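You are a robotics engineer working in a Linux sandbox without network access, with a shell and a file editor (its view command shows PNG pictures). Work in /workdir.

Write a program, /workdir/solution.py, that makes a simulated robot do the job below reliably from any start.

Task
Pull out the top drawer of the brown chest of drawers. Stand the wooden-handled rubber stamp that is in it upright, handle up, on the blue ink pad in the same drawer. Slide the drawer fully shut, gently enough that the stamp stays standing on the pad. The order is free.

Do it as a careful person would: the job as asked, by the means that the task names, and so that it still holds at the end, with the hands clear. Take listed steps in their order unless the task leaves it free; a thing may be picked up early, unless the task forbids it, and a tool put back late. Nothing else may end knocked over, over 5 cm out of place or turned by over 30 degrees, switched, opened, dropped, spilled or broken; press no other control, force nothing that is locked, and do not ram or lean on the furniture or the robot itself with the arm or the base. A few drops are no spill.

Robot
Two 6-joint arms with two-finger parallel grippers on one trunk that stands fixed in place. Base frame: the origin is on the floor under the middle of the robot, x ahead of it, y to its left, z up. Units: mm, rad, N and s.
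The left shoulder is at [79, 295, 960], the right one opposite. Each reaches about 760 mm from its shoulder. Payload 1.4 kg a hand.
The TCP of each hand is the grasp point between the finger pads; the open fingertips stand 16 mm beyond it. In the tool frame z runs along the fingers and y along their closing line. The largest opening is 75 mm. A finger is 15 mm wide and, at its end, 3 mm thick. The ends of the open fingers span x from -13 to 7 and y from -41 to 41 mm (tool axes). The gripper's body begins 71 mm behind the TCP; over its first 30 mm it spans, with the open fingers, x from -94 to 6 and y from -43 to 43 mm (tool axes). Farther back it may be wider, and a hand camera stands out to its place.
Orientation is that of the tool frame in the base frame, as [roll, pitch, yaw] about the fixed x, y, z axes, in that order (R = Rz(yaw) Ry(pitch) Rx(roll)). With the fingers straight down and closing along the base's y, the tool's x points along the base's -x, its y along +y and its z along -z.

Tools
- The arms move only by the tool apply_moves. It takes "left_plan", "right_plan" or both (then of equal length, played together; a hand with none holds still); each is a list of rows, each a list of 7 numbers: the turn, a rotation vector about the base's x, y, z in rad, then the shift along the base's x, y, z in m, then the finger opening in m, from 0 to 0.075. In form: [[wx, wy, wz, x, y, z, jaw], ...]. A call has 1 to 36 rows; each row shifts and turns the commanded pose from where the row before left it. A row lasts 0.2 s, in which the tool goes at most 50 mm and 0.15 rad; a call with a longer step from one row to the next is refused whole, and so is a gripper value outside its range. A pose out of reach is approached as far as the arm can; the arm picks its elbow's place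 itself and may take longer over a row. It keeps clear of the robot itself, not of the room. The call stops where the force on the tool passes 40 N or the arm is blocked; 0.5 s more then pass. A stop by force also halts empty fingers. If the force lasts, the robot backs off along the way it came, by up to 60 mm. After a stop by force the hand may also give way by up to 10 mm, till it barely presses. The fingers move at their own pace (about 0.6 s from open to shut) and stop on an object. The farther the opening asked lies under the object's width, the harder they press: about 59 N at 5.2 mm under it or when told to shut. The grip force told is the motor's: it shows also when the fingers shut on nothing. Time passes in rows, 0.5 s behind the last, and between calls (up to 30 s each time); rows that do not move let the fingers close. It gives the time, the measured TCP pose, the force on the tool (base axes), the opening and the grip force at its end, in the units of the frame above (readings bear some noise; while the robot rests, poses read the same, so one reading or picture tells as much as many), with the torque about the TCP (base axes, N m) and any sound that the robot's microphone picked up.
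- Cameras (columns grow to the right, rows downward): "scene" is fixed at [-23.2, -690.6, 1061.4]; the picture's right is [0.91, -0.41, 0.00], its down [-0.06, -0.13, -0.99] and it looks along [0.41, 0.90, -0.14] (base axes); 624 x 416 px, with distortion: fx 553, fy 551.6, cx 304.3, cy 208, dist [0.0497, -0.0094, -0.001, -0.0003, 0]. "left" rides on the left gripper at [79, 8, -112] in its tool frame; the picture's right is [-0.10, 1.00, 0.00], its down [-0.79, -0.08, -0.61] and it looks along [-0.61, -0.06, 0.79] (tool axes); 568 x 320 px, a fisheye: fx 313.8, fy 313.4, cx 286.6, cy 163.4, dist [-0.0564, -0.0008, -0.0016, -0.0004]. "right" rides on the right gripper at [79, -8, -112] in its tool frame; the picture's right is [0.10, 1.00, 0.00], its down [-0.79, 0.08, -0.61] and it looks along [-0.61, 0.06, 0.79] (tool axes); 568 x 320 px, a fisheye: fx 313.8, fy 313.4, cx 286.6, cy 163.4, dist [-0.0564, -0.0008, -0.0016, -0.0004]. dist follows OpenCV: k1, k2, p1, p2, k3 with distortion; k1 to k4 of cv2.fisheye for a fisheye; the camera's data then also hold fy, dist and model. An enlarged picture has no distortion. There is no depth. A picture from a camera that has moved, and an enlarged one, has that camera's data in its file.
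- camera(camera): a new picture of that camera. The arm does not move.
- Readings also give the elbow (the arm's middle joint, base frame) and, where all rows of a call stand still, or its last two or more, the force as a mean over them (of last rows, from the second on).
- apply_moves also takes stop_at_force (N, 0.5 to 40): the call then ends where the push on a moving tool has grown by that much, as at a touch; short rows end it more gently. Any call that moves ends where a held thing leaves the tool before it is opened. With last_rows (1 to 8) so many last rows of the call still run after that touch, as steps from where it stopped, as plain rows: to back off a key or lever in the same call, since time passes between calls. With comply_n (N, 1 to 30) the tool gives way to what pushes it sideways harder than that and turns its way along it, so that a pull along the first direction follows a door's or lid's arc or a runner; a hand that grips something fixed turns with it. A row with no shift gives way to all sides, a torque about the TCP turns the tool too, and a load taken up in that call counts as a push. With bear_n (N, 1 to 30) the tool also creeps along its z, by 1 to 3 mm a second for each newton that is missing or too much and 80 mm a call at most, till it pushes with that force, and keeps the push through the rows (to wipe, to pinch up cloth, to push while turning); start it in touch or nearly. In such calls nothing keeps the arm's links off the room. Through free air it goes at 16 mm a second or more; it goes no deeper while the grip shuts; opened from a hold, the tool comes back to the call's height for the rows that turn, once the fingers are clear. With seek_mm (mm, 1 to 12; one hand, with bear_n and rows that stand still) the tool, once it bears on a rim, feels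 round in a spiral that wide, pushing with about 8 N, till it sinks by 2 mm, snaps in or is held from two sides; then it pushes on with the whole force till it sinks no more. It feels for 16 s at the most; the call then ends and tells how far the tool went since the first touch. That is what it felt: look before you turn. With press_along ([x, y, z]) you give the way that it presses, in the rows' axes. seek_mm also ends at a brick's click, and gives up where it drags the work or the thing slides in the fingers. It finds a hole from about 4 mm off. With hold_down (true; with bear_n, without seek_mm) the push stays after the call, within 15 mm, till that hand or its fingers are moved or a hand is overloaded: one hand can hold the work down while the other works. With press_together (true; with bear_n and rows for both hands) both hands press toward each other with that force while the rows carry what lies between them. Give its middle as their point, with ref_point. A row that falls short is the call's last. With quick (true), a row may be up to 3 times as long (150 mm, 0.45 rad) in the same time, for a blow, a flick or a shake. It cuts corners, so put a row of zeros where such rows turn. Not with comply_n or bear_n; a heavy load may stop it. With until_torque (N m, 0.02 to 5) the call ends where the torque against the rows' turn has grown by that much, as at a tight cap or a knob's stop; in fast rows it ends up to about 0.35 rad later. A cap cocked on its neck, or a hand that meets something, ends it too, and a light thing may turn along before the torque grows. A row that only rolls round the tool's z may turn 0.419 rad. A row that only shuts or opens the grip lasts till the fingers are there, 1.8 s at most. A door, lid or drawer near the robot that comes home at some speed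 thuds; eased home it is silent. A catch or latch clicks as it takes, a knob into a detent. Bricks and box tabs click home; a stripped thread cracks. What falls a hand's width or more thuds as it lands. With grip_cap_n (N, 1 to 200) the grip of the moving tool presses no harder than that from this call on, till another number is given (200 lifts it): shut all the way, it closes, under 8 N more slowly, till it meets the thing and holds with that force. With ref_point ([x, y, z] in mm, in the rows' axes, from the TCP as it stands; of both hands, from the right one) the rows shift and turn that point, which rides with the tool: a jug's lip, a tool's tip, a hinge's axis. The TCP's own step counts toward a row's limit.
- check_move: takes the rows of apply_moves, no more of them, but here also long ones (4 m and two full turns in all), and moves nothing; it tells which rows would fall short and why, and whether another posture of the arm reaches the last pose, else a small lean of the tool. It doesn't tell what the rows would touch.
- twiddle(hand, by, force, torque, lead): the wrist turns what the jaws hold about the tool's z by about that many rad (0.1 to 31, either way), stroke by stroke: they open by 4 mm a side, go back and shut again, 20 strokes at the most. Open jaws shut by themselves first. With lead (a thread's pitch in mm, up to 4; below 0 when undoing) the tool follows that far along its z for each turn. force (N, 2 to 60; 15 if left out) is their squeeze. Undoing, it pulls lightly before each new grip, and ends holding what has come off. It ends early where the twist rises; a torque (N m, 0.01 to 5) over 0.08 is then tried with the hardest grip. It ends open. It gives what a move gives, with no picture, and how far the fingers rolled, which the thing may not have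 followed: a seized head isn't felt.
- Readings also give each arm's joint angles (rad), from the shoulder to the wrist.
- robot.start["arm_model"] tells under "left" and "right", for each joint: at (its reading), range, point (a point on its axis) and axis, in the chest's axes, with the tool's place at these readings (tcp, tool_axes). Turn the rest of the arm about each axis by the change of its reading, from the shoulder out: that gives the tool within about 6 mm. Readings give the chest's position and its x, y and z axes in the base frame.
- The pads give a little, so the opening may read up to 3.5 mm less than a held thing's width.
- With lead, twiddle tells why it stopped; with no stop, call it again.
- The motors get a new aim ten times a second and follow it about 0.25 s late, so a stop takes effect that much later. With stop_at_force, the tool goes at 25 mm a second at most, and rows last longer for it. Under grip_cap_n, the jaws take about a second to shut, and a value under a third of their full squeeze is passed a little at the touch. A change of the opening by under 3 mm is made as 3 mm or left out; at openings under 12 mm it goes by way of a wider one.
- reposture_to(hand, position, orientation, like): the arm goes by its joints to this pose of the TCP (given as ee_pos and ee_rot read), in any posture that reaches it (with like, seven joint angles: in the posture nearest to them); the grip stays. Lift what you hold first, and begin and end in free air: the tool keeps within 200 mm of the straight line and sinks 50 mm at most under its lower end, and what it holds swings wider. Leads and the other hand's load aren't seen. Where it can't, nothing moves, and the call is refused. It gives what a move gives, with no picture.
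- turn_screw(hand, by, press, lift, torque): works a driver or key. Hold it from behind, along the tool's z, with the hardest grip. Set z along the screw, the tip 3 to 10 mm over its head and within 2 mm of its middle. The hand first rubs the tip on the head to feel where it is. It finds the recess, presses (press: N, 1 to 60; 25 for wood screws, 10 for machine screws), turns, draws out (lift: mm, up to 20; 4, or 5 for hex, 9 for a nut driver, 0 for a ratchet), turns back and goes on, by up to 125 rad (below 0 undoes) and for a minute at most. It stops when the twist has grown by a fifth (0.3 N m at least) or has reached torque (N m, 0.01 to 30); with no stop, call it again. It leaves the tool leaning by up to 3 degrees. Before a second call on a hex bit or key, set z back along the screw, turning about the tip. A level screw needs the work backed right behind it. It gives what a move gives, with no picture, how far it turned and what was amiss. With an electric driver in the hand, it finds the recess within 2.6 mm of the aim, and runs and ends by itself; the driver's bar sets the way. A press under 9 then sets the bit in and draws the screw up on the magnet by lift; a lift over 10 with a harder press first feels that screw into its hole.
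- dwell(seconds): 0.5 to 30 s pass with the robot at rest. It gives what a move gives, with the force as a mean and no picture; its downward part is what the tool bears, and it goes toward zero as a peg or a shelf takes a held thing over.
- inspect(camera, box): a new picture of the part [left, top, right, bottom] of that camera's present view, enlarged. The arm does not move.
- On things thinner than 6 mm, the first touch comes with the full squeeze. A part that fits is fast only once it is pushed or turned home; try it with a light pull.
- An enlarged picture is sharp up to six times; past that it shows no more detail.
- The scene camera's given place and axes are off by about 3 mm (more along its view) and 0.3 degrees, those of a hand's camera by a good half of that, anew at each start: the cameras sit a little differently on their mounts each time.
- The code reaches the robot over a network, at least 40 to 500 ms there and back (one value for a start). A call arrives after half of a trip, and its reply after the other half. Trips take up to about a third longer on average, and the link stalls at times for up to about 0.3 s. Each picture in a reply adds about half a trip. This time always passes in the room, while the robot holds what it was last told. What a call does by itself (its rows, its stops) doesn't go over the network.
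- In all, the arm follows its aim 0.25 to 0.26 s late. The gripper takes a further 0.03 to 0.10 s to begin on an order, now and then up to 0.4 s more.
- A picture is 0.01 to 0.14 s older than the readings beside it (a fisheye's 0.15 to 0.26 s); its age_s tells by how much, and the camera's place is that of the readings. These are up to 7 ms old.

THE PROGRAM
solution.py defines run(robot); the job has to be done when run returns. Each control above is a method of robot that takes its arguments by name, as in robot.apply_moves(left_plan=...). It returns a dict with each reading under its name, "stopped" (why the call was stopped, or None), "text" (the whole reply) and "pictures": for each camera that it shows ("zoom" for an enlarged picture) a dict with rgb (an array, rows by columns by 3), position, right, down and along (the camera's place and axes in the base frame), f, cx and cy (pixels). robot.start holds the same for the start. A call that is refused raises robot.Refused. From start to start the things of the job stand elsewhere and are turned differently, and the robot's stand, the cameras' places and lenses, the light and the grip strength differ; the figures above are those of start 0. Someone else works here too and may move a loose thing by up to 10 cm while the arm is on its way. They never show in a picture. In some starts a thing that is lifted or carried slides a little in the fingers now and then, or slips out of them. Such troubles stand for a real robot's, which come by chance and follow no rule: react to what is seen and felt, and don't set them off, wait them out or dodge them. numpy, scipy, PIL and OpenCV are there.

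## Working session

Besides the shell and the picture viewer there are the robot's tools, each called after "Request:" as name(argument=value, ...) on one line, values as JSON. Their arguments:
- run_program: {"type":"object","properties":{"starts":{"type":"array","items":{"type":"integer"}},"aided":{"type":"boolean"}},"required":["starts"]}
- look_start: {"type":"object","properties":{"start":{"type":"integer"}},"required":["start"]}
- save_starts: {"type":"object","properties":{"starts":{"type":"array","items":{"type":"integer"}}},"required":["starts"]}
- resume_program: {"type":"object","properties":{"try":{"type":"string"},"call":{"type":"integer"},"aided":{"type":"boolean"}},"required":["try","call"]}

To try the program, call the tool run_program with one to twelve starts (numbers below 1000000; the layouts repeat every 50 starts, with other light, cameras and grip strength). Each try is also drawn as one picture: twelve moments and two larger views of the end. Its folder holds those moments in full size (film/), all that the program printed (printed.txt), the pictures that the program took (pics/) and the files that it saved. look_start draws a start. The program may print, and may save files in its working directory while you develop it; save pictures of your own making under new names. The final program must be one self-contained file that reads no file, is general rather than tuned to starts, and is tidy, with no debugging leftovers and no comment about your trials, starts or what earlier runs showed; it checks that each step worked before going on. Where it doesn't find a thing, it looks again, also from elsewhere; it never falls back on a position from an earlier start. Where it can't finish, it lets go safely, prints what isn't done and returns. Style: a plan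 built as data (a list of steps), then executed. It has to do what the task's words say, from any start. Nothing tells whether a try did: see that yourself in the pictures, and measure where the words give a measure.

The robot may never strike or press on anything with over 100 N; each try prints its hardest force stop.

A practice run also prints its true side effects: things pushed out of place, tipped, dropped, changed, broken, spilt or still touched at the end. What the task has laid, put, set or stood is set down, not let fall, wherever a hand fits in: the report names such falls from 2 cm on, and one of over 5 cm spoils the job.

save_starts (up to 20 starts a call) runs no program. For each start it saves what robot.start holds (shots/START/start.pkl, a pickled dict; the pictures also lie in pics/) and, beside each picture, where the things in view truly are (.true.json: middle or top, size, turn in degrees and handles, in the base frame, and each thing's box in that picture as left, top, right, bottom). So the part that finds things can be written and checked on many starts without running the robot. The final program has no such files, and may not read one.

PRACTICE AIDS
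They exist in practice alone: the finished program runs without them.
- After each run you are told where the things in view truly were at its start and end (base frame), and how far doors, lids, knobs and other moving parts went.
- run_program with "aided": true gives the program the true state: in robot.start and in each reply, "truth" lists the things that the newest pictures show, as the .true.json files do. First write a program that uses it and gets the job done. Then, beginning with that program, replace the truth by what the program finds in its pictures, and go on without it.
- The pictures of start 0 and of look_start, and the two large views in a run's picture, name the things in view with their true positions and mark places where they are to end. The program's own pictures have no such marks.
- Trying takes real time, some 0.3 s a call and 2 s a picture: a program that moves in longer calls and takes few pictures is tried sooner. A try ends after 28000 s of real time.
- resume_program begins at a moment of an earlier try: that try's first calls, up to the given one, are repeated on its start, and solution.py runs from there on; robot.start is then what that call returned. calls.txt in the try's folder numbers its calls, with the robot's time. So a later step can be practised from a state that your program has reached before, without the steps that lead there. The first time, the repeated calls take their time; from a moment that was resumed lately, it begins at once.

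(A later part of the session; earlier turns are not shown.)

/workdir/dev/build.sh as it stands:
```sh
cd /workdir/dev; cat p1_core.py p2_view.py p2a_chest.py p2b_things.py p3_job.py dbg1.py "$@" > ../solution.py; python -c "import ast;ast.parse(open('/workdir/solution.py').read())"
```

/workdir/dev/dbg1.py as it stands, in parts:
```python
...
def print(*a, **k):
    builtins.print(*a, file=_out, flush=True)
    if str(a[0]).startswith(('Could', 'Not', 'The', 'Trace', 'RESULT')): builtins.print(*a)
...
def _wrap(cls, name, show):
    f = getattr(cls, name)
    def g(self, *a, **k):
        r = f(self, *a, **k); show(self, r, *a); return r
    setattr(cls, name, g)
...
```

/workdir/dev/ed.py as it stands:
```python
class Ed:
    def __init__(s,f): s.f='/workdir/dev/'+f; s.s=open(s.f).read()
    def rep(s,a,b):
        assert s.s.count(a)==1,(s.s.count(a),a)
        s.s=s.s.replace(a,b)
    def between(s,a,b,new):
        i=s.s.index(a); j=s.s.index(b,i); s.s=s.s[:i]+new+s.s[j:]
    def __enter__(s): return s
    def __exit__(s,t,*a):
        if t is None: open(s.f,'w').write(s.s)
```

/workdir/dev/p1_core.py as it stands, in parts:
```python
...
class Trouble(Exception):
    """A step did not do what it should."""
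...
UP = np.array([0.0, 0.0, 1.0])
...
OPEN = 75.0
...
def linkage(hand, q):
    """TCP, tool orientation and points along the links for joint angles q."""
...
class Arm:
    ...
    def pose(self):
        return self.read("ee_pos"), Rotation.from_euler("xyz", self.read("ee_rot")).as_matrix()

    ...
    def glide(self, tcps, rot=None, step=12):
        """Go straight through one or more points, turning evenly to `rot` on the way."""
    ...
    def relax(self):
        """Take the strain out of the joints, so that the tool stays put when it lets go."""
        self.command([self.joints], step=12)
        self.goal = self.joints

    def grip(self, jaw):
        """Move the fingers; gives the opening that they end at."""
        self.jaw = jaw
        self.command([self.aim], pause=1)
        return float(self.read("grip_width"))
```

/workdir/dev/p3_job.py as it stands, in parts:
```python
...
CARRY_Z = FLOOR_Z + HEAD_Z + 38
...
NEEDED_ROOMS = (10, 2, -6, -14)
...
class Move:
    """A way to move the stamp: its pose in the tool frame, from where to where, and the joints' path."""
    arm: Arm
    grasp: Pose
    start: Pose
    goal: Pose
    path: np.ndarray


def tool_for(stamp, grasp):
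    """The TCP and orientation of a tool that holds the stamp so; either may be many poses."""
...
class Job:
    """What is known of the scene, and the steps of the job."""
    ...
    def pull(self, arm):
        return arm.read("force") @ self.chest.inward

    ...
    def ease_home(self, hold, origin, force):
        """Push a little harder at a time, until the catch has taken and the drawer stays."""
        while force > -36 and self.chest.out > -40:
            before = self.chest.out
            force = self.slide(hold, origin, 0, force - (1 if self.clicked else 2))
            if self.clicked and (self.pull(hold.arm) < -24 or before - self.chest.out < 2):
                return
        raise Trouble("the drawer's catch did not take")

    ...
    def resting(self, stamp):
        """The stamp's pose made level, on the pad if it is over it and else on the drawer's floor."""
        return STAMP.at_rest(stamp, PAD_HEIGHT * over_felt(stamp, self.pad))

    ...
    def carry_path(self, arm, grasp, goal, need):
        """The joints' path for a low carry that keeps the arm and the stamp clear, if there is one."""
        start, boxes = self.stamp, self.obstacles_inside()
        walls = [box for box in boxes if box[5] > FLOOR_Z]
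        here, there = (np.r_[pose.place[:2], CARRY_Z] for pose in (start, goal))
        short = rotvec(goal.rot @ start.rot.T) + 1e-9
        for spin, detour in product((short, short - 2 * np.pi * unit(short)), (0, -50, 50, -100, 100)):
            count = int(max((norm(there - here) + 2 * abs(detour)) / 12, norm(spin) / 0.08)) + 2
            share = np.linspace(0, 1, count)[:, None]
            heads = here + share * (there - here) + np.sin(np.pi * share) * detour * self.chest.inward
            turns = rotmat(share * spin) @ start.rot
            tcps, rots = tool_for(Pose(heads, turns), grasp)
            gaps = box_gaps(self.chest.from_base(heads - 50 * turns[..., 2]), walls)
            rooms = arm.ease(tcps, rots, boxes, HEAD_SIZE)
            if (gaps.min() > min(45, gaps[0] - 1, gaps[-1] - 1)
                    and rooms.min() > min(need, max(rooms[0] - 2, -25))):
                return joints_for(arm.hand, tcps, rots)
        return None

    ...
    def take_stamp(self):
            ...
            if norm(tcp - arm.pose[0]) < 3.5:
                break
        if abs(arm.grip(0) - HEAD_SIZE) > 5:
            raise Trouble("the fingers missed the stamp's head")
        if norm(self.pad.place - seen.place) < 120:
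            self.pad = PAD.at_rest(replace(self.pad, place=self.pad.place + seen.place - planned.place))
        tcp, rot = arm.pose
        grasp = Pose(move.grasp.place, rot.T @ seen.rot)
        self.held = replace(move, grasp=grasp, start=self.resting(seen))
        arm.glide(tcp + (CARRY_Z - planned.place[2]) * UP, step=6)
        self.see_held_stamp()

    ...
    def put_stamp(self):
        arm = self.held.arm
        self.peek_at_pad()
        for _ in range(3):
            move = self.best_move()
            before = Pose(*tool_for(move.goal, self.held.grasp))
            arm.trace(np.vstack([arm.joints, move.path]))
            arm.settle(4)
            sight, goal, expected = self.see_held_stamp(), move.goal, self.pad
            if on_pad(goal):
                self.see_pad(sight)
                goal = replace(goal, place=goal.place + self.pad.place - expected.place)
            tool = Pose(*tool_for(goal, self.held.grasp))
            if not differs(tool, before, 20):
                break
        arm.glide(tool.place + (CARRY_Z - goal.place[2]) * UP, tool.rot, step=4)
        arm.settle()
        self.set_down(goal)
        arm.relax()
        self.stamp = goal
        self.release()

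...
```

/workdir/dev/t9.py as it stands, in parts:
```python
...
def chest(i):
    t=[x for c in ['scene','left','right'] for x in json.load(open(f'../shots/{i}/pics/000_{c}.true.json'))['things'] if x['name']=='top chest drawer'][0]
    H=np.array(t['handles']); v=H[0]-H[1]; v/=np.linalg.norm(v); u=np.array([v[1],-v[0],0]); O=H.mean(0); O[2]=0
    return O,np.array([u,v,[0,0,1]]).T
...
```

```bash
cd /workdir/dev; python - <<'E'
from ed import Ed
with Ed('p3_job.py') as e:
    e.rep('''    """A way to move the stamp: its pose in the tool frame, from where to where, and the joints' path."""
''','''    """A way to move the stamp: its pose in the tool frame, from where to where, and the joints' path.

    `sag` is how far the hand was seen to hang below its readings.
    """
''')
    e.rep('''    path: np.ndarray

''','''    path: np.ndarray
    sag: float = 0.0

''')
    e.rep('''        here, there = (np.r_[pose.place[:2], CARRY_Z] for pose in (start, goal))
''','''        height = CARRY_Z + (self.held.sag if self.held and need > NEEDED_ROOMS[-1] else 0)
        here, there = (np.r_[pose.place[:2], height] for pose in (start, goal))
''')
    e.rep('''        self.held = replace(move, grasp=grasp, start=self.resting(seen))
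''','''        sag = np.clip(seen.place[2] - planned.place[2], 0, 20)
        self.held = replace(move, grasp=grasp, start=self.resting(seen), sag=sag)
''')
    e.rep('''        arm.glide(tool.place + (CARRY_Z - goal.place[2]) * UP, tool.rot, step=4)
''','''        above = linkage(arm.hand, move.path[-1])[0] - before.place
        arm.glide(tool.place + above, tool.rot, step=4)
''')
    e.rep('''            if self.clicked and (self.pull(hold.arm) < -24 or before - self.chest.out < 2):
''','''            firm = force < -32 or self.pull(hold.arm) < -24
            if self.clicked and (firm or before - self.chest.out < 2):
''')
E
sed -i "s/^_wrap(Job, 'peek_at_pad'.*/&\n_wrap(Job, 'slide', lambda j, r, *a: a[2] == 0 and print('force', round(r, 1), round(j.chest.out, 1)))/" dbg1.py
cat > x10.py <<'E'


_slide = Job.slide
def slide(self, hold, origin, distance, force):
    self.slides = getattr(self, 'slides', 0) + 1
    if self.slides == 3:
        hold.arm.relax(); hold.arm.grip(OPEN)
        _slide(self, hold, origin, distance, force)
        raise Trouble('test: hold dropped')
    return _slide(self, hold, origin, distance, force)
Job.slide = slide
_wrap(Job, 'locate_drawer', lambda j, r: print('The drawer is at', round(j.chest.out)))
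E
sh build.sh x10.py; grep -n "sag" p3_job.py
```

```text
39:    `sag` is how far the hand was seen to hang below its readings.
46:    sag: float = 0.0
476:        height = CARRY_Z + (self.held.sag if self.held and need > NEEDED_ROOMS[-1] else 0)
585:        sag = np.clip(seen.place[2] - planned.place[2], 0, 20)
586:        self.held = replace(move, grasp=grasp, start=self.resting(seen), sag=sag)
```

Request:
run_program(starts=[37,87,91,104,133], aided=true)

```text
start 37: the program ran to its end; ended at 509 s after 236 calls; force stops 1, the hardest at 40 N; side effects: none; picture: runs/038_start37/film.png
truly, at the start (base frame, mm): top chest drawer middle [855.0, -50.0, 810.0], slid to 0.0 (shut 0.0, open 343.0); heel strap middle [750.0, 140.0, 1015.0], turned to 0.0 degrees (shut 0.0, open 150.0); heel strap middle [750.0, 230.0, 1015.0], turned to 0.0 degrees (shut 0.0, open 150.0); left finished sandal middle [801.0, 141.0, 991.0], turned 0.0 degrees; right finished sandal middle [801.0, 229.0, 991.0], turned 0.0 degrees
truly, at the end (base frame, mm): top chest drawer middle [855.0, -50.0, 810.0], slid to -0.0 (shut 0.0, open 343.0)
truly, parts that move: top chest drawer slides from 0 (shut) to 343 (open) mm: 0 at the start, 0 to 343 on the way, -0 at the end; heel strap turns from 0 (shut) to 150 (open) degrees: 0 at the start, 0 to 0 on the way, 0 at the end; heel strap turns from 0 (shut) to 150 (open) degrees: 0 at the start, 0 to 0 on the way, 0 at the end; second chest drawer slides from 0 (shut) to 343 (open) mm: 0 at the start, 0 to 0 on the way, 0 at the end; heel strap turns from 0 (shut) to 150 (open) degrees: 0 at the start, 0 to 0 on the way, 0 at the end; kitchen scale tare button slides from 0 (shut) to 2 (open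) mm: -0 at the start, -0 to -0 on the way, -0 at the end
The drawer is at 0
Could not pull out the top drawer: test: hold dropped.
The drawer is at 95
Could not pick up the stamp: the left arm does not reach that far.
Could not pick up the stamp: the left arm does not reach that far.
RESULT [-0.7 18.4] -0.1
Could not see that its sole is within the felt: the stamp is too near the felt's edge.
RESULT [-3.9 -3.5] -11.5
The drawer is at 343
Could not slide the drawer shut: the right arm was stopped (stopped in row 4 (right hand): the force on the tool passed its limit at 40 N (the readings are from after the stop); the commanded pose is now the measured one).
The drawer is at -2
The stamp stands on the ink pad and the drawer is shut.

start 87: the program ran to its end; ended at 148 s after 64 calls; force stops 0; side effects: none; picture: runs/038_start87/film.png
truly, at the start (base frame, mm): top chest drawer middle [855.0, -50.0, 810.0], slid to 0.0 (shut 0.0, open 343.0); heel strap middle [750.0, 230.0, 1015.0], turned to 0.0 degrees (shut 0.0, open 150.0); heel strap middle [750.0, 140.0, 1015.0], turned to 0.0 degrees (shut 0.0, open 150.0)
truly, at the end (base frame, mm): top chest drawer middle [765.0, -50.0, 810.0], slid to 89.8 (shut 0.0, open 343.0)
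truly, parts that move: top chest drawer slides from 0 (shut) to 343 (open) mm: 0 at the start, 0 to 89.8 on the way, 89.8 at the end; heel strap turns from 0 (shut) to 150 (open) degrees: 0 at the start, 0 to 0 on the way, 0 at the end; heel strap turns from 0 (shut) to 150 (open) degrees: 0 at the start, 0 to 0 on the way, 0 at the end; second chest drawer slides from 0 (shut) to 343 (open) mm: 0 at the start, 0 to 0 on the way, 0 at the end
The drawer is at 0
Could not pull out the top drawer: test: hold dropped.
The drawer is at 93
Could not pull out the top drawer: the right arm does not reach that far.
The drawer is at 93
Could not pull out the top drawer: the right arm does not reach that far.
The drawer is at 93
Could not pull out the top drawer: the right arm does not reach that far.
The drawer is at 93
Could not pull out the top drawer: the right arm does not reach that far.
The drawer is at 93
Could not pull out the top drawer: the right arm does not reach that far.
Not done: pull out the top drawer; find the stamp and the ink pad; pick up the stamp; stand the stamp on the pad; see that the stamp stands on the pad; see that its sole is within the felt; slide the drawer shut; take the hands clear

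start 91: the program ran to its end; ended at 286 s after 123 calls; force stops 0; side effects: none; picture: runs/038_start91/film.png
truly, at the start (base frame, mm): top chest drawer middle [805.0, -50.0, 810.0], slid to 0.0 (shut 0.0, open 343.0); heel strap middle [700.0, 140.0, 1015.0], turned to 0.0 degrees (shut 0.0, open 150.0); heel strap middle [700.0, 230.0, 1015.0], turned to 0.0 degrees (shut 0.0, open 150.0); left finished sandal middle [750.0, 141.0, 991.0], turned 0.0 degrees; right finished sandal middle [750.0, 229.0, 991.0], turned 0.0 degrees
truly, at the end (base frame, mm): top chest drawer middle [805.0, -50.0, 810.0], slid to -0.0 (shut 0.0, open 343.0); size stamp middle [937.0, -19.0, 822.0], turned -131.0 degrees; ink pad middle [932.0, 11.0, 777.0], turned 47.0 degrees
truly, parts that move: top chest drawer slides from 0 (shut) to 343 (open) mm: 0 at the start, 0 to 343 on the way, -0 at the end; heel strap turns from 0 (shut) to 150 (open) degrees: 0 at the start, 0 to 0 on the way, 0 at the end; heel strap turns from 0 (shut) to 150 (open) degrees: 0 at the start, 0 to 0 on the way, 0 at the end; second chest drawer slides from 0 (shut) to 343 (open) mm: 0 at the start, 0 to 0 on the way, 0 at the end; heel strap turns from 0 (shut) to 150 (open) degrees: 0 at the start, 0 to 0 on the way, 0 at the end; kitchen scale tare button slides from 0 (shut) to 2 (open) mm: -0 at the start, -0 to -0 on the way, -0 at the end
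The drawer is at 0
Could not pull out the top drawer: test: hold dropped.
The drawer is at 90
RESULT [-17.3  11.2] -4.6
The drawer is at 343
The stamp stands on the ink pad and the drawer is shut.

start 104: the program ran to its end; ended at 268 s after 124 calls; force stops 0; side effects: none; picture: runs/038_start104/film.png
truly, at the start (base frame, mm): top chest drawer middle [711.0, -710.0, 810.0], slid to 0.0 (shut 0.0, open 343.0)
truly, at the end (base frame, mm): top chest drawer middle [711.0, -710.0, 810.0], slid to -0.0 (shut 0.0, open 343.0)
truly, parts that move: top chest drawer slides from 0 (shut) to 343 (open) mm: 0 at the start, 0 to 343 on the way, -0 at the end; heel strap turns from 0 (shut) to 150 (open) degrees: 0 at the start, 0 to 0 on the way, 0 at the end; heel strap turns from 0 (shut) to 150 (open) degrees: 0 at the start, 0 to 0 on the way, 0 at the end; second chest drawer slides from 0 (shut) to 343 (open) mm: 0 at the start, 0 to 0 on the way, 0 at the end; kitchen scale tare button slides from 0 (shut) to 2 (open) mm: -0 at the start, -0 to -0 on the way, -0 at the end; heel strap turns from 0 (shut) to 150 (open) degrees: 0 at the start, 0 to 0 on the way, 0 at the end
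The drawer is at 0
Could not pull out the top drawer: test: hold dropped.
The drawer is at 92
RESULT [-17.3   4.7] -2.9
Could not see that its sole is within the felt: the stamp is too near the felt's edge.
RESULT [2.8 2.8] -15.4
The drawer is at 343
The stamp stands on the ink pad and the drawer is shut.

start 133: the program ran to its end; ended at 414 s after 167 calls; force stops 1, the hardest at 40 N; side effects: none; picture: runs/038_start133/film.png
truly, at the start (base frame, mm): top chest drawer middle [710.0, -215.0, 810.0], slid to 0.0 (shut 0.0, open 343.0); marker pen middle [467.0, -354.0, 959.0], turned -125.0 degrees; index card middle [629.0, -247.0, 951.0], turned -135.0 degrees; kitchen scale tare button middle [494.0, -473.0, 969.0], slid to -0.0 (shut 0.0, open 2.0)
truly, at the end (base frame, mm): top chest drawer middle [710.0, -215.0, 810.0], slid to -0.0 (shut 0.0, open 343.0); marker pen middle [467.0, -354.0, 959.0], turned -125.0 degrees; kitchen scale tare button middle [494.0, -473.0, 969.0], slid to -0.0 (shut 0.0, open 2.0); bundle of vamps middle [223.0, -676.0, 964.0], turned -45.0 degrees; index card middle [629.0, -247.0, 951.0], turned -135.0 degrees; kitchen scale middle [594.0, -495.0, 959.0], turned -135.0 degrees
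truly, parts that move: top chest drawer slides from 0 (shut) to 343 (open) mm: 0 at the start, 0 to 224.8 on the way, -0 at the end; kitchen scale tare button slides from 0 (shut) to 2 (open) mm: -0 at the start, -0 to -0 on the way, -0 at the end; heel strap turns from 0 (shut) to 150 (open) degrees: 0 at the start, 0 to 0 on the way, 0 at the end; heel strap turns from 0 (shut) to 150 (open) degrees: 0 at the start, 0 to 0 on the way, 0 at the end; second chest drawer slides from 0 (shut) to 343 (open) mm: 0 at the start, 0 to 0 on the way, 0 at the end; heel strap turns from 0 (shut) to 150 (open) degrees: 0 at the start, 0 to 0 on the way, 0 at the end
The drawer is at 0
Could not pull out the top drawer: test: hold dropped.
The drawer is at 91
Could not stand the stamp on the pad: no hand can take the stamp to the pad.
RESULT [-12.3 -20.3] 6.3
Could not see that its sole is within the felt: the stamp is too near the felt's edge.
RESULT [-13.4  -5.9] -7.2
The drawer is at 225
Could not slide the drawer shut: the left arm was stopped (stopped in row 4 (left hand): the force on the tool passed its limit at 40 N (the readings are from after the stop); the commanded pose is now the measured one).
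The drawer is at 1
The stamp stands on the ink pad and the drawer is shut.
```

```bash
cd /workdir; ls; ls dev; wc -l dev/p*.py; cat dev/p3_job.py
```

```text
dev
pics
runs
shots
solution.py
start0
base.py
build.sh
camlib.py
data.py
dbg0.py
dbg1.py
e1.py
e2.py
e3.py
e4.py
e5.py
e6.py
e7.py
ed.py
final.sh
keep
kin.py
knob.py
knobdata.pkl
kv.pkl
lay.py
layouts.json
layouts2.json
lib.py
mont.py
off.py
old2_p3.py
old3_p1.py
old3_p3.py
old_p1.py
old_p2b.py
old_p3.py
p1_core.py
p2_view.py
p2a_chest.py
p2b_stub.py
p2b_things.py
p2b_try.py
p3_job.py
plan.py
quiet.py
show.py
t1.py
t10.py
t11.py
t12.py
t13.py
t14.py
t15.py
t16.py
t17.py
t18.py
t19.py
t2.py
t20.py
t21.py
t22.py
t23.py
t24.py
t25.py
t26.py
t27.py
t28.py
t29.py
t3.py
t30.py
t31.py
t32.py
t33.py
t34.py
t35.py
t36.py
t37.py
t38.py
t39.py
t4.py
t40.py
t41.py
t42.py
t43.py
t44.py
t45.py
t46.py
t47.py
t48.py
t49.py
t5.py
t50.py
t51.py
t52.py
t53.py
t54.py
t55.py
t56.py
t57.py
t58.py
t59.py
t6.py
t60.py
t61.py
t62.py
t63.py
t7.py
t8.py
t9.py
x1.py
x10.py
x2.py
x3.py
x4.py
x5.py
x6.py
x7.py
x8.py
x9.py
  406 dev/p1_core.py
   92 dev/p2_view.py
  115 dev/p2a_chest.py
   37 dev/p2b_stub.py
  330 dev/p2b_things.py
  287 dev/p2b_try.py
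  719 dev/p3_job.py
   19 dev/plan.py
 2005 total


# ---------------------------------------------------------------- the job

CARRY_Z = FLOOR_Z + HEAD_Z + 38
GRASP_JAW, BACK_OFF = 66.0, 55.0
GRASP_TILTS = (-90, *range(-60, 71, 10), 90)
GRASP_TURNS = np.swapaxes(attitudes(range(0, 360, 10), GRASP_TILTS, (-15, 0, 15)), 1, 2)
NEEDED_ROOMS = (10, 2, -6, -14)
SOLE = slab(58, 26, -HEAD_Z)


@dataclass(frozen=True)
class Hold:
    """A way to take the drawer: by which part, and the tool's pose there with the drawer shut."""
    kind: str
    arm: Arm
    tcp: np.ndarray
    rot: np.ndarray
    drawback: float

    @property
    def width(self):
        return {"rim": INNER_U - FACE_U, "knob": KNOB_SIZE, "face": 0}[self.kind]

    @property
    def back_off(self):
        return {"rim": 72, "knob": 50, "face": 40}[self.kind]

    @property
    def jaw(self):
        return OPEN if self.width else 0.0


@dataclass(frozen=True)
class Move:
    """A way to move the stamp: its pose in the tool frame, from where to where, and the joints' path.

    `sag` is how far the hand was seen to hang below its readings.
    """
    arm: Arm
    grasp: Pose
    start: Pose
    goal: Pose
    path: np.ndarray
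    sag: float = 0.0


def tool_for(stamp, grasp):
    """The TCP and orientation of a tool that holds the stamp so; either may be many poses."""
    rot = stamp.rot @ np.swapaxes(grasp.rot, -1, -2)
    return stamp.place - rot @ grasp.place, rot


def on_pad(stamp):
    return stamp.place[2] > FLOOR_Z + HEAD_Z + PAD_HEIGHT / 2


def differs(pose, other, distance):
    angle = half_turns(norm(rotvec(pose.rot @ other.rot.T)))
    return norm(pose.place - other.place) > distance or abs(angle) > 0.25


class Job:
    """What is known of the scene, and the steps of the job."""

    def __init__(self, robot):
        self.robot, self.readings = robot, robot.start
        self.rng = np.random.default_rng(0)
        self.chest = self.stamp = self.pad = self.tape = None
        self.held = self.engaged = self.view = self.shut_views = self.missed_pad = None
        self.clicked = self.stands = self.drawer_lost = False
        self.setbacks = self.placings = 0
        self.arms = [Arm(self, hand) for hand in SHOULDERS]

    def call(self, name, **arguments):
        try:
            reply = getattr(self.robot, name)(**arguments)
        except self.robot.Refused as refusal:
            raise Trouble(f"the robot refused a call ({refusal})") from refusal
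        if "left_ee_pos" in reply:
            self.readings = reply
        self.clicked |= "click" in str(reply.get("heard"))
        return reply

    def whim(self, count=None):
        """Noise on the merits of choices, so that a step is tried another way after a setback."""
        return self.rng.normal(0, min(2 * self.setbacks, 5), count)

    def obstacles(self):
        """What a hand on its way keeps off: the chest, and all that may stand in the drawer."""
        return self.chest.obstacles() + self.chest.drawn_out([CONTENTS])

    def obstacles_inside(self):
        """What a hand at work in the drawer keeps off: the chest and the tape measure."""
        boxes = self.chest.obstacles()
        if self.tape is not None:
            u, v, _ = self.chest.from_base(self.tape)
            boxes += [(u - a, u + a, v - b, v + b, FLOOR_Z, FLOOR_Z + 68)
                      for a, b in permutations((42, 26))]
        return boxes

    def release(self):
        """Open the hand that is at work and back it off the way its fingers point."""
        (arm, jaw, distance), self.engaged = self.engaged, None
        arm.grip(jaw)
        self.held = None
        tcp, rot = arm.pose
        arm.glide(tcp - distance * rot[:, 2], step=10)

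    def let_go(self):
        """Leave things safely after a setback: a stamp that is still in the hand is put back."""
        if self.held and self.held.arm.read("grip_width") > HEAD_SIZE / 2:
            with suppress(Trouble):
                self.carry_back()
            with suppress(Trouble):
                self.set_down(self.held.start)
        if self.engaged:
            with suppress(Trouble):
                self.engaged[0].relax()
            with suppress(Trouble):
                self.release()
        with suppress(Trouble):
            self.withdraw()

    def withdraw(self):
        for arm in sorted(self.arms, key=lambda arm: -abs(arm.joints - PARKED).max()):
            arm.park()

    # ------------------------------------------------------------ the drawer

    def knob_views(self, swing=0.0):
        """Draw the arms back and look for knobs with all cameras."""
        for arm in self.arms:
            arm.park(swing)
        return [KnobView(View(self.call("camera", camera=camera)["pictures"][camera]))
                for camera in ("scene", *SHOULDERS)]

    def locate_chest(self):
        """Find the chest from the start, then make sure of it with the arms drawn back."""
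        views = [KnobView(View(picture)) for picture in self.robot.start["pictures"].values()]
        chest, support = find_chest(views)
        for swing in (0, -0.5, 0.5):
            self.chest = chest if support > 4.5 else None
            fresh = self.knob_views(swing)
            self.shut_views, views = self.shut_views or fresh, views + fresh
            chest, support = find_chest(views)
            if support > 6 + len(views) / 2:
                self.chest = chest
                return
        raise Trouble("too few of its knobs are in sight")

    def locate_drawer(self):
        """After a hold that went wrong, see whether the drawer is where the hand had it."""
        if self.drawer_lost:
            self.withdraw()
            out, support = find_drawer(self.chest, self.knob_views(), self.shut_views)
            if support > 1.2 and abs(out - self.chest.out) > 10:
                self.chest = replace(self.chest, out=np.clip(out, 0, TRAVEL))

    def holds(self, shutting):
        """The drawer can be taken by the rim of its front, pulled by a knob or pushed."""
        chest = self.chest
        for arm in self.arms:
            leans = (0,) if shutting or chest.out < 130 else (0, -5, 5)
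            for v, tilt, lean in product(range(-280, 281, 40), (0, 20), leans):
                tcp = chest.to_base([(FACE_U + INNER_U) / 2, v, 892])
                for rot in chest.axes @ attitudes([-90, 90], [tilt], [lean]):
                    yield Hold("rim", arm, tcp, rot, tilt / 2 + 3 * abs(lean))
            for rot in chest.axes @ attitudes([0], [64, 74]):
                if shutting:
                    for v, z in product((-300, -120, -60, 0, 60, 120, 300), (830, 860, 890)):
                        yield Hold("face", arm, chest.to_base([FACE_U - 16, v, z]), rot, -40)
                else:
                    for v in (KNOB_V, -KNOB_V):
                        yield Hold("knob", arm, chest.to_base([2, v, KNOB_ROWS[0] - 2]), rot, 0)

    def best_hold(self, target):
        """The hold that takes the drawer farthest toward `target`, and how far that is."""
        chest, options = self.chest, []
        outs = np.linspace(chest.out, target, 25)
        push = -chest.inward if target else chest.inward
        for hold in self.holds(shutting=not target):
            arm, tcps = hold.arm, hold.tcp - outs[:, None] * chest.inward
            ways_in = tcps - np.outer([0, 0.5, 1], hold.back_off * hold.rot[:, 2])[:, None]
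            if arm.ease(ways_in[:, 0], hold.rot, jaw=hold.jaw).min() < (2 if hold.width else -4):
                continue
            room = arm.ease(ways_in, hold.rot, CARCASS + SURROUNDINGS, hold.jaw).min(0)
            q = joints_for(arm.hand, tcps, hold.rot)
            strained = q + 24 * springiness(arm.hand, q, push)[0]
            count = np.cumprod((room > 5) & (joint_room(strained) > 0)
                               & (arm.clearance(strained, [], hold.width) > -8)).sum()
            if count > 1:
                merit = (abs(outs[count - 1] - chest.out) + min(room[:count].min(), 25)
                         - hold.drawback - 2 * abs(q[0] - arm.joints).max() + self.whim())
                options.append((merit, hold, outs[count - 1]))
        return max(options, key=lambda option: option[0], default=(0, None, chest.out))[1:]

    def knob_offset(self, arm, knob):
        """How far, across the drawer's front, the hand's camera sees the knob from its place."""
        view, inward = self.picture(arm), self.chest.inward
        rays = view.rays(np.vstack([knob_spots(view, (20, 23, 26, 30))[:, :2], (0, 0)]))
        seen = view.place + rays * ((knob - view.place) @ inward / (rays @ inward))[:, None]
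        offset = min(seen - knob, key=norm)
        if norm(offset) > 80:
            raise Trouble("the knob is not in sight")
        return offset

    def take_drawer(self, hold):
        """Bring the hand to its hold. Gives the TCP's place with the drawer shut."""
        arm, drawn = hold.arm, self.chest.out * self.chest.inward
        tcp, inward = hold.tcp - drawn, self.chest.inward
        arm.jaw = hold.jaw
        back = arm.come_near(tcp, hold.rot, hold.back_off)
        if hold.kind == "knob":
            tcp = tcp + self.knob_offset(arm, tcp)
        self.engaged = arm, hold.jaw, hold.back_off
        arm.glide([tcp + 0.8 * back, tcp], step=8)
        if hold.kind == "face":
            return hold.tcp
        short = (tcp - arm.pose[0]) @ inward
        if hold.kind == "knob" and short > 4:
            # The fingers met the front early, so the knob is nearer along the camera's line of sight.
            line = tcp - self.view.place
            arm.glide(tcp + 6 * inward - (short + 8) * line / (line @ inward), step=8)
        arm.settle(4)
        if abs(arm.grip(0) - hold.width) > 6:
            raise Trouble(f"the fingers missed the drawer's {hold.kind}")
        return arm.pose[0] + drawn

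    def slide(self, hold, origin, distance, force):
        """Slide the drawer out (in, below zero), leading the soft joints by a force of that sign.

        Gives the force that it took.
        """
        arm, inward, stop = hold.arm, self.chest.inward, self.chest.out + distance
        outs = np.linspace(self.chest.out, stop, 4)[1:]
        q = joints_for(arm.hand, origin - outs[:, None] * inward, hold.rot)
        lead, give = springiness(arm.hand, q, -inward)
        try:
            arm.command(q + force * lead, step=8 if distance else 2)
        finally:
            self.chest = replace(self.chest, out=(origin - arm.pose[0]) @ inward)
        return force + (stop - self.chest.out) / give[-1]

    def pull(self, arm):
        return arm.read("force") @ self.chest.inward

    def ease_out(self, hold, origin, force):
        """Pull a little harder at a time, until the drawer stays at its stop."""
        enough, sliding = min(force + 8, 34), self.pull(hold.arm)
        while force < enough:
            before = self.chest.out
            if before > TRAVEL + 50:
                raise Trouble("the drawer did not come with the hand")
            force = self.slide(hold, origin, 0, force + 2)
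            if self.chest.out - before < 6 and self.pull(hold.arm) > sliding + 5:
                return

    def ease_home(self, hold, origin, force):
        """Push a little harder at a time, until the catch has taken and the drawer stays."""
        while force > -36 and self.chest.out > -40:
            before = self.chest.out
            force = self.slide(hold, origin, 0, force - (1 if self.clicked else 2))
            firm = force < -32 or self.pull(hold.arm) < -24
            if self.clicked and (firm or before - self.chest.out < 2):
                return
        raise Trouble("the drawer's catch did not take")

    def move_drawer(self, hold, target):
        """Take hold, slide the drawer to the target in stretches and let go of it."""
        self.drawer_lost = True
        origin = self.take_drawer(hold)
        self.stamp = self.pad = self.tape = None
        sense, stop = 1 if target > max(self.chest.out, 0) else -1, np.clip(target, 22, TRAVEL - 10)
        force = 9.0 * sense
        while sense * (stop - self.chest.out) > 6:
            if abs(force) > 32:
                raise Trouble("the drawer does not slide")
            stretch = min(abs(stop - self.chest.out), 50, 2.5 * (36 - abs(force)))
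            force = self.slide(hold, origin, sense * stretch, force)
        if target == 0:
            self.ease_home(hold, origin, force)
        elif target == TRAVEL:
            self.ease_out(hold, origin, force)
        hold.arm.relax()
        measured = (origin - hold.arm.pose[0]) @ self.chest.inward - 3 * sense
        self.chest = replace(self.chest, out=target if target in (0, TRAVEL) else measured)
        self.drawer_lost = False
        self.release()

    def open_drawer(self):
        self.locate_drawer()
        target = self.chest.free_travel()
        while self.chest.out < target - 20:
            hold, reach = self.best_hold(target)
            if reach < self.chest.out + 20:
                break
            self.move_drawer(hold, reach)
        if self.chest.out < TRAVEL / 2:
            raise Trouble("no hand can pull it far enough")

    def shut_drawer(self):
        self.locate_drawer()
        for _ in range(4):
            hold, reach = self.best_hold(0)
            if hold:
                self.move_drawer(hold, reach)
                if reach == 0:
                    return
        raise Trouble("no hand can push it home")

    # ------------------------------------------------------------ looking

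    def picture(self, arm):
        reply = self.call("camera", camera=arm.hand)
        self.view = HandView(reply["pictures"][arm.hand], *arm.pose, float(arm.read("grip_width")))
        return self.view

    def look(self, arm, stamp=None):
        return Sight(self.picture(arm), self.chest, stamp)

    def in_sight(self, camera, tcps, rots, points):
        """Which of the points a hand's camera would see from each of these tool poses."""
< truncated lines 456-549 >
...1)
        grasps, room = self.grasps(arm, stamp)
        tcps, rots = tool_for(stamp, grasps)
        handle = stamp.carry(np.outer((0, -20, -45), UP))
        hidden = 1 - self.in_sight(arm.camera, tcps, rots, handle).mean(-1)
        effort = abs(joints_for(arm.hand, tcps, rots) - arm.joints).max(-1)
        slant, lean = np.degrees(np.arccos(-grasps.rot[:, 2, 2])), abs(grasps.rot[:, 1, 2])
        return grasps, room, (25 * hidden + 2 * effort + 0.15 * slant + 0.3 * (slant - 35).clip(0)
                              + 30 * lean + self.whim(len(tcps)))

    def pad_goals(self):
        """Poses of the stamp on the felt: each with its drawback and the room that is to follow."""
        place = self.pad.place + HEAD_Z * UP
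        return [(Pose(place - shift * self.chest.inward, turn(2, self.pad.yaw + askew + flip)),
                 40 * abs(askew) + shift, np.inf)
                for askew, flip, shift in product((0, -0.17, 0.17, -0.34, 0.34), (0, np.pi), (0, 10))]

    def free_spots(self):
        """Places for the standing stamp's head over the drawer's floor, clear of the other things."""
        chest = self.chest
        spots = chest.to_base([(u - chest.out, v, FLOOR_Z + HEAD_Z) for v in range(-250, 251, 50)
                               for u in range(130, int(chest.out), 45)])
        spots = spots[(abs(self.pad.own(spots)) > [105, 158, np.inf]).any(1)]
        return spots if self.tape is None else spots[norm(spots - self.tape) > 120]

    def floor_goals(self):
        """Poses on the drawer's floor from which the stamp is easier to take to the pad."""
        pad, spots = self.pad, self.free_spots()
        onward = np.full(len(spots), -np.inf)
        for arm in self.arms:
            grasps, room = self.grasps(arm, Pose(pad.place + HEAD_Z * UP, pad.rot))
            best = np.argsort(-room)[:60]
            grasps, room = replace(grasps, rot=grasps.rot[best]), room[best]
            for i, spot in enumerate(spots):
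                both = np.minimum(room, self.grasp_room(arm, Pose(spot, pad.rot), grasps))
                onward[i] = both.max(initial=onward[i])
        merit = onward - 0.02 * norm(spots - pad.place)
        return [(Pose(spots[i], turn(2, pad.yaw + askew)),
                 20 * abs(half_turns(askew)) - merit[i], onward[i])
                for i in np.argsort(-merit)[:6] for askew in np.arange(8) * np.pi / 4]

    def lying_goals(self):
        """Poses in which a fallen stamp lies along the drawer's front, so that a hand can right it."""
        chest, goals = self.chest, []
        if self.stamp.upright:
            return goals
        heading = np.arctan2(self.stamp.rot[1, 2], self.stamp.rot[0, 2])
        middle = chest.to_base([(INNER_U - chest.out) / 2, 0, FLOOR_Z + HEAD_Z])
        spots = sorted(self.free_spots(), key=lambda spot: norm(spot - middle))
        for spot, side in product(spots[:5], (-1, 1)):
            rot = turn(2, chest.yaw + side * np.pi / 2 - heading) @ self.stamp.rot
            goals.append((STAMP.at_rest(Pose(spot + 25 * rot[:, 2], rot)), 0.1 * norm(spot - middle), 0))
        return goals

    def carry_path(self, arm, grasp, goal, need):
        """The joints' path for a low carry that keeps the arm and the stamp clear, if there is one."""
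        start, boxes = self.stamp, self.obstacles_inside()
        walls = [box for box in boxes if box[5] > FLOOR_Z]
        height = CARRY_Z + (self.held.sag if self.held and need > NEEDED_ROOMS[-1] else 0)
        here, there = (np.r_[pose.place[:2], height] for pose in (start, goal))
        short = rotvec(goal.rot @ start.rot.T) + 1e-9
        for spin, detour in product((short, short - 2 * np.pi * unit(short)), (0, -50, 50, -100, 100)):
            count = int(max((norm(there - here) + 2 * abs(detour)) / 12, norm(spin) / 0.08)) + 2
            share = np.linspace(0, 1, count)[:, None]
            heads = here + share * (there - here) + np.sin(np.pi * share) * detour * self.chest.inward
            turns = rotmat(share * spin) @ start.rot
            tcps, rots = tool_for(Pose(heads, turns), grasp)
            gaps = box_gaps(self.chest.from_base(heads - 50 * turns[..., 2]), walls)
            rooms = arm.ease(tcps, rots, boxes, HEAD_SIZE)
            if (gaps.min() > min(45, gaps[0] - 1, gaps[-1] - 1)
                    and rooms.min() > min(need, max(rooms[0] - 2, -25))):
                return joints_for(arm.hand, tcps, rots)
        return None

    def best_move(self):
        """The best move onto the pad, else to a better place on the floor; tight ones come last."""
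        takes = {arm: self.takes(arm) for arm in ([self.held.arm] if self.held else self.arms)}

        @cache
        def options(goals):
            found = []
            for (goal, drawback, onward), arm in product(goals(), takes):
                grasps, room, drawbacks = takes[arm]
                room = np.minimum(room, self.grasp_room(arm, goal, grasps))
                merit = room - drawback - drawbacks - 2 * norm(rotvec(goal.rot @ self.stamp.rot.T))
                found += [(merit[i], min(room[i], onward), arm, replace(grasps, rot=grasps.rot[i]), goal)
                          for i in np.flatnonzero(room > NEEDED_ROOMS[-1])]
            return sorted(found, key=lambda option: -option[0])

        detour = 17 if self.held and on_pad(self.held.goal) else 9 if self.setbacks else 1
        tiers = sorted(product(NEEDED_ROOMS[bool(self.held):],
                               (self.pad_goals, self.floor_goals, self.lying_goals)),
                       key=lambda tier: detour * (tier[1] != self.pad_goals) - tier[0])
        for need, goals in tiers:
            roomy = [choice for _, room, *choice in options(goals) if room > need]
            for arm, grasp, goal in roomy[:50]:
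                path = self.carry_path(arm, grasp, goal, need)
                if path is not None:
                    return Move(arm, grasp, self.stamp, goal, path)
        raise Trouble("no hand can take the stamp to the pad")

    # ------------------------------------------------------------ moving the stamp

    def see_stamp(self, arm, guess, reach):
        """The stamp's pose as this hand's camera has it; the guess, if the drawer hides it."""
        pose = self.look(arm, guess).find_again(STAMP, guess, reach)
        return Pose(pose.place, STAMP.at_rest(pose).rot) if pose else guess

    def held_stamp(self):
        tcp, rot = self.held.arm.pose
        return Pose(tcp + rot @ self.held.grasp.place, rot @ self.held.grasp.rot)

    def see_held_stamp(self):
        """Measure anew how the stamp sits in the fingers. Gives the picture."""
        arm = self.held.arm
        if abs(arm.read("grip_width") - HEAD_SIZE) > 8:
            raise Trouble("the stamp slipped from the fingers")
        (tcp, rot), self.stamp = arm.pose, self.held_stamp()
        sight = self.look(arm, self.stamp)
        fit = sight.in_hand(self.stamp)
        if fit.quality > 0.4:
            self.stamp = fit.pose
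            grasp = Pose((fit.pose.place - tcp) @ rot, rot.T @ fit.pose.rot)
            self.held = replace(self.held, grasp=grasp)
        sight.hide_behind(self.stamp)
        return sight

    def see_pad(self, sight):
        """Correct the pad's pose by this picture, unless too little of it is in sight.

        Where the pad was missed before and then found again, it is taken to be there.
        """
        try:
            self.pad = PAD.at_rest(sight.find_again(PAD, self.pad, 30) or self.pad)
        except Trouble:
            if not self.missed_pad or differs(self.pad, self.missed_pad, 40):
                self.missed_pad = self.pad
                raise

    def take_stamp(self):
        for _ in range(3):
            move, planned = self.best_move(), self.stamp
            arm, (tcp, rot) = move.arm, tool_for(planned, move.grasp)
            arm.jaw = GRASP_JAW
            arm.come_near(tcp, rot, BACK_OFF)
            seen = self.see_stamp(arm, planned, 45)
            if not differs(seen, planned, 30):
                break
            self.stamp = self.resting(seen)
        self.engaged, self.stands = (arm, GRASP_JAW, BACK_OFF), False
        tcp = seen.place - rot @ move.grasp.place
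        arm.glide(tcp - 40 * rot[:, 2], rot, step=8)
        for _ in range(3):
            arm.glide(tcp, rot, step=8)
            arm.settle()
            expected, seen = seen, self.see_stamp(arm, seen, 15)
            if norm(seen.place - expected.place) > 20:
                raise Trouble("the stamp has moved")
            tcp = seen.place - rot @ move.grasp.place
            if norm(tcp - arm.pose[0]) < 3.5:
                break
        if abs(arm.grip(0) - HEAD_SIZE) > 5:
            raise Trouble("the fingers missed the stamp's head")
        if norm(self.pad.place - seen.place) < 120:
            self.pad = PAD.at_rest(replace(self.pad, place=self.pad.place + seen.place - planned.place))
        tcp, rot = arm.pose
        grasp = Pose(move.grasp.place, rot.T @ seen.rot)
        sag = np.clip(seen.place[2] - planned.place[2], 0, 20)
        self.held = replace(move, grasp=grasp, start=self.resting(seen), sag=sag)
        arm.glide(tcp + (CARRY_Z - planned.place[2]) * UP, step=6)
        self.see_held_stamp()

    def carry_back(self):
        arm, self.stamp = self.held.arm, self.held_stamp()
        path = self.carry_path(arm, self.held.grasp, self.held.start, NEEDED_ROOMS[-1])
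        if path is not None:
            arm.trace(np.vstack([arm.joints, path]))

    def set_down(self, goal):
        """Lower the stamp until it bears on something at about the goal's level."""
        arm, level = self.held.arm, FLOOR_Z + PAD_HEIGHT * on_pad(goal)
        place = linkage(arm.hand, arm.goal)[0]
        height = arm.pose[0][2] + level - self.held_stamp().carry([*SOLE, *STAMP.points])[:, 2].min()
        while place[2] > height - 30:
            place = place - 5 * UP
            arm.glide(place, step=3)
            if arm.pose[0][2] - place[2] > (4 if place[2] < height + 3 else 8):
                return
        raise Trouble("the stamp did not touch down")

    def peek_at_pad(self):
        """Look at the pad on the way there, if the camera would see little of it from above it.

        The felt looks blue only from a steep enough angle.
        """
        move = self.best_move()
        arm, felt = move.arm, self.pad.carry(PAD.points)
        tcps, rots, _ = linkage(arm.hand, move.path)
        steep = unit(tcps + rots @ self.view.mount - self.pad.place)[:, 2] > 0.35
        shown = steep * self.in_sight(self.view, tcps, rots, felt).mean(-1)
        stop = (shown + np.linspace(0, 0.4, len(shown))).argmax()
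        if on_pad(move.goal) and shown[-1] < min(shown[stop] - 0.2, 0.4):
            arm.trace(np.vstack([arm.joints, move.path[:stop + 1]]))
            self.see_pad(self.see_held_stamp())

    def put_stamp(self):
        arm = self.held.arm
        self.peek_at_pad()
        for _ in range(3):
            move = self.best_move()
            before = Pose(*tool_for(move.goal, self.held.grasp))
            arm.trace(np.vstack([arm.joints, move.path]))
            arm.settle(4)
            sight, goal, expected = self.see_held_stamp(), move.goal, self.pad
            if on_pad(goal):
                self.see_pad(sight)
                goal = replace(goal, place=goal.place + self.pad.place - expected.place)
            tool = Pose(*tool_for(goal, self.held.grasp))
            if not differs(tool, before, 20):
                break
        above = linkage(arm.hand, move.path[-1])[0] - before.place
        arm.glide(tool.place + above, tool.rot, step=4)
        arm.settle()
        self.set_down(goal)
        arm.relax()
        self.stamp = goal
        self.release()

    def check_stamp(self):
        """Look from above whether the stamp stands upright on the pad."""
        if not on_pad(self.stamp):
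            raise Trouble("the stamp had to be set down on the way")
        sight = self.look_closely(self.stamp.place)
        view, fit = sight.view, sight.follow(STAMP, self.stamp, 45)
        if fit.match < 0.6 or fit.shown < 0.3 or fit.pose.rot[2, 2] < 0.97:
            raise Trouble("the stamp does not stand where it was put")
        sight.hide_behind(fit.pose)
        guess = replace(self.pad, place=self.pad.place + fit.pose.place - self.stamp.place)
        pad = sight.find_again(PAD, PAD.at_rest(guess), 30)
        if not pad:
            raise Trouble("the felt is not in sight")
        foot = view.at_height(view.pixels(fit.pose.carry(-HEAD_Z * UP)), pad.place[2])
        self.pad = PAD.at_rest(pad)
        self.stamp = self.resting(replace(fit.pose, place=foot + HEAD_Z * UP))
        if not on_pad(self.stamp):
            raise Trouble("the stamp stands beside the felt")
        self.stands, self.clicked = True, False

    def check_sole(self):
        """The sole is to keep off the pad's rim; each new placing is judged less strictly."""
        overhang = (abs(self.pad.own(self.stamp.carry(SOLE))[:, :2]) - FELT_SIZE / 2).max()
        self.placings += 1
        if overhang > 4 * self.placings - 7:
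            raise Trouble("the stamp is too near the felt's edge")


@dataclass(frozen=True)
class Step:
    """A step of the plan; after a setback the plan goes on from `back` steps before it."""
    what: str
    action: object
    tries: int
    back: int = 0


STAMP_STEPS = [
    Step("find the stamp and the ink pad", Job.survey, tries=3),
    Step("pick up the stamp", Job.take_stamp, tries=5, back=1),
    Step("stand the stamp on the pad", Job.put_stamp, tries=4, back=2),
    Step("see that the stamp stands on the pad", Job.check_stamp, tries=5, back=3),
    Step("see that its sole is within the felt", Job.check_sole, tries=4, back=3),
]
PLAN = [
    Step("find the chest of drawers", Job.locate_chest, tries=2),
    Step("pull out the top drawer", Job.open_drawer, tries=6),
    *STAMP_STEPS,
    Step("slide the drawer shut", Job.shut_drawer, tries=4),
    Step("take the hands clear", Job.withdraw, tries=2),
]


def run(robot):
    job, failures, index = Job(robot), Counter(), 0
    while index < len(PLAN):
        step = PLAN[index]
        try:
            step.action(job)
            index += 1
        except (Trouble, ValueError, IndexError, cv2.error) as trouble:
            print(f"Could not {step.what}: {trouble}.")
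            job.let_go()
            job.setbacks += 1
            failures[step] += 1
            if failures[step] < step.tries:
                index -= step.back
            elif job.stands and step in STAMP_STEPS:
                print("The stamp is left as it stands, near the felt's edge.")
                index = PLAN.index(STAMP_STEPS[-1]) + 1
            else:
                print("Not done:", "; ".join(step.what for step in PLAN[index - step.back:]))
                return
    print("The stamp stands on the ink pad and the drawer is shut.")
```

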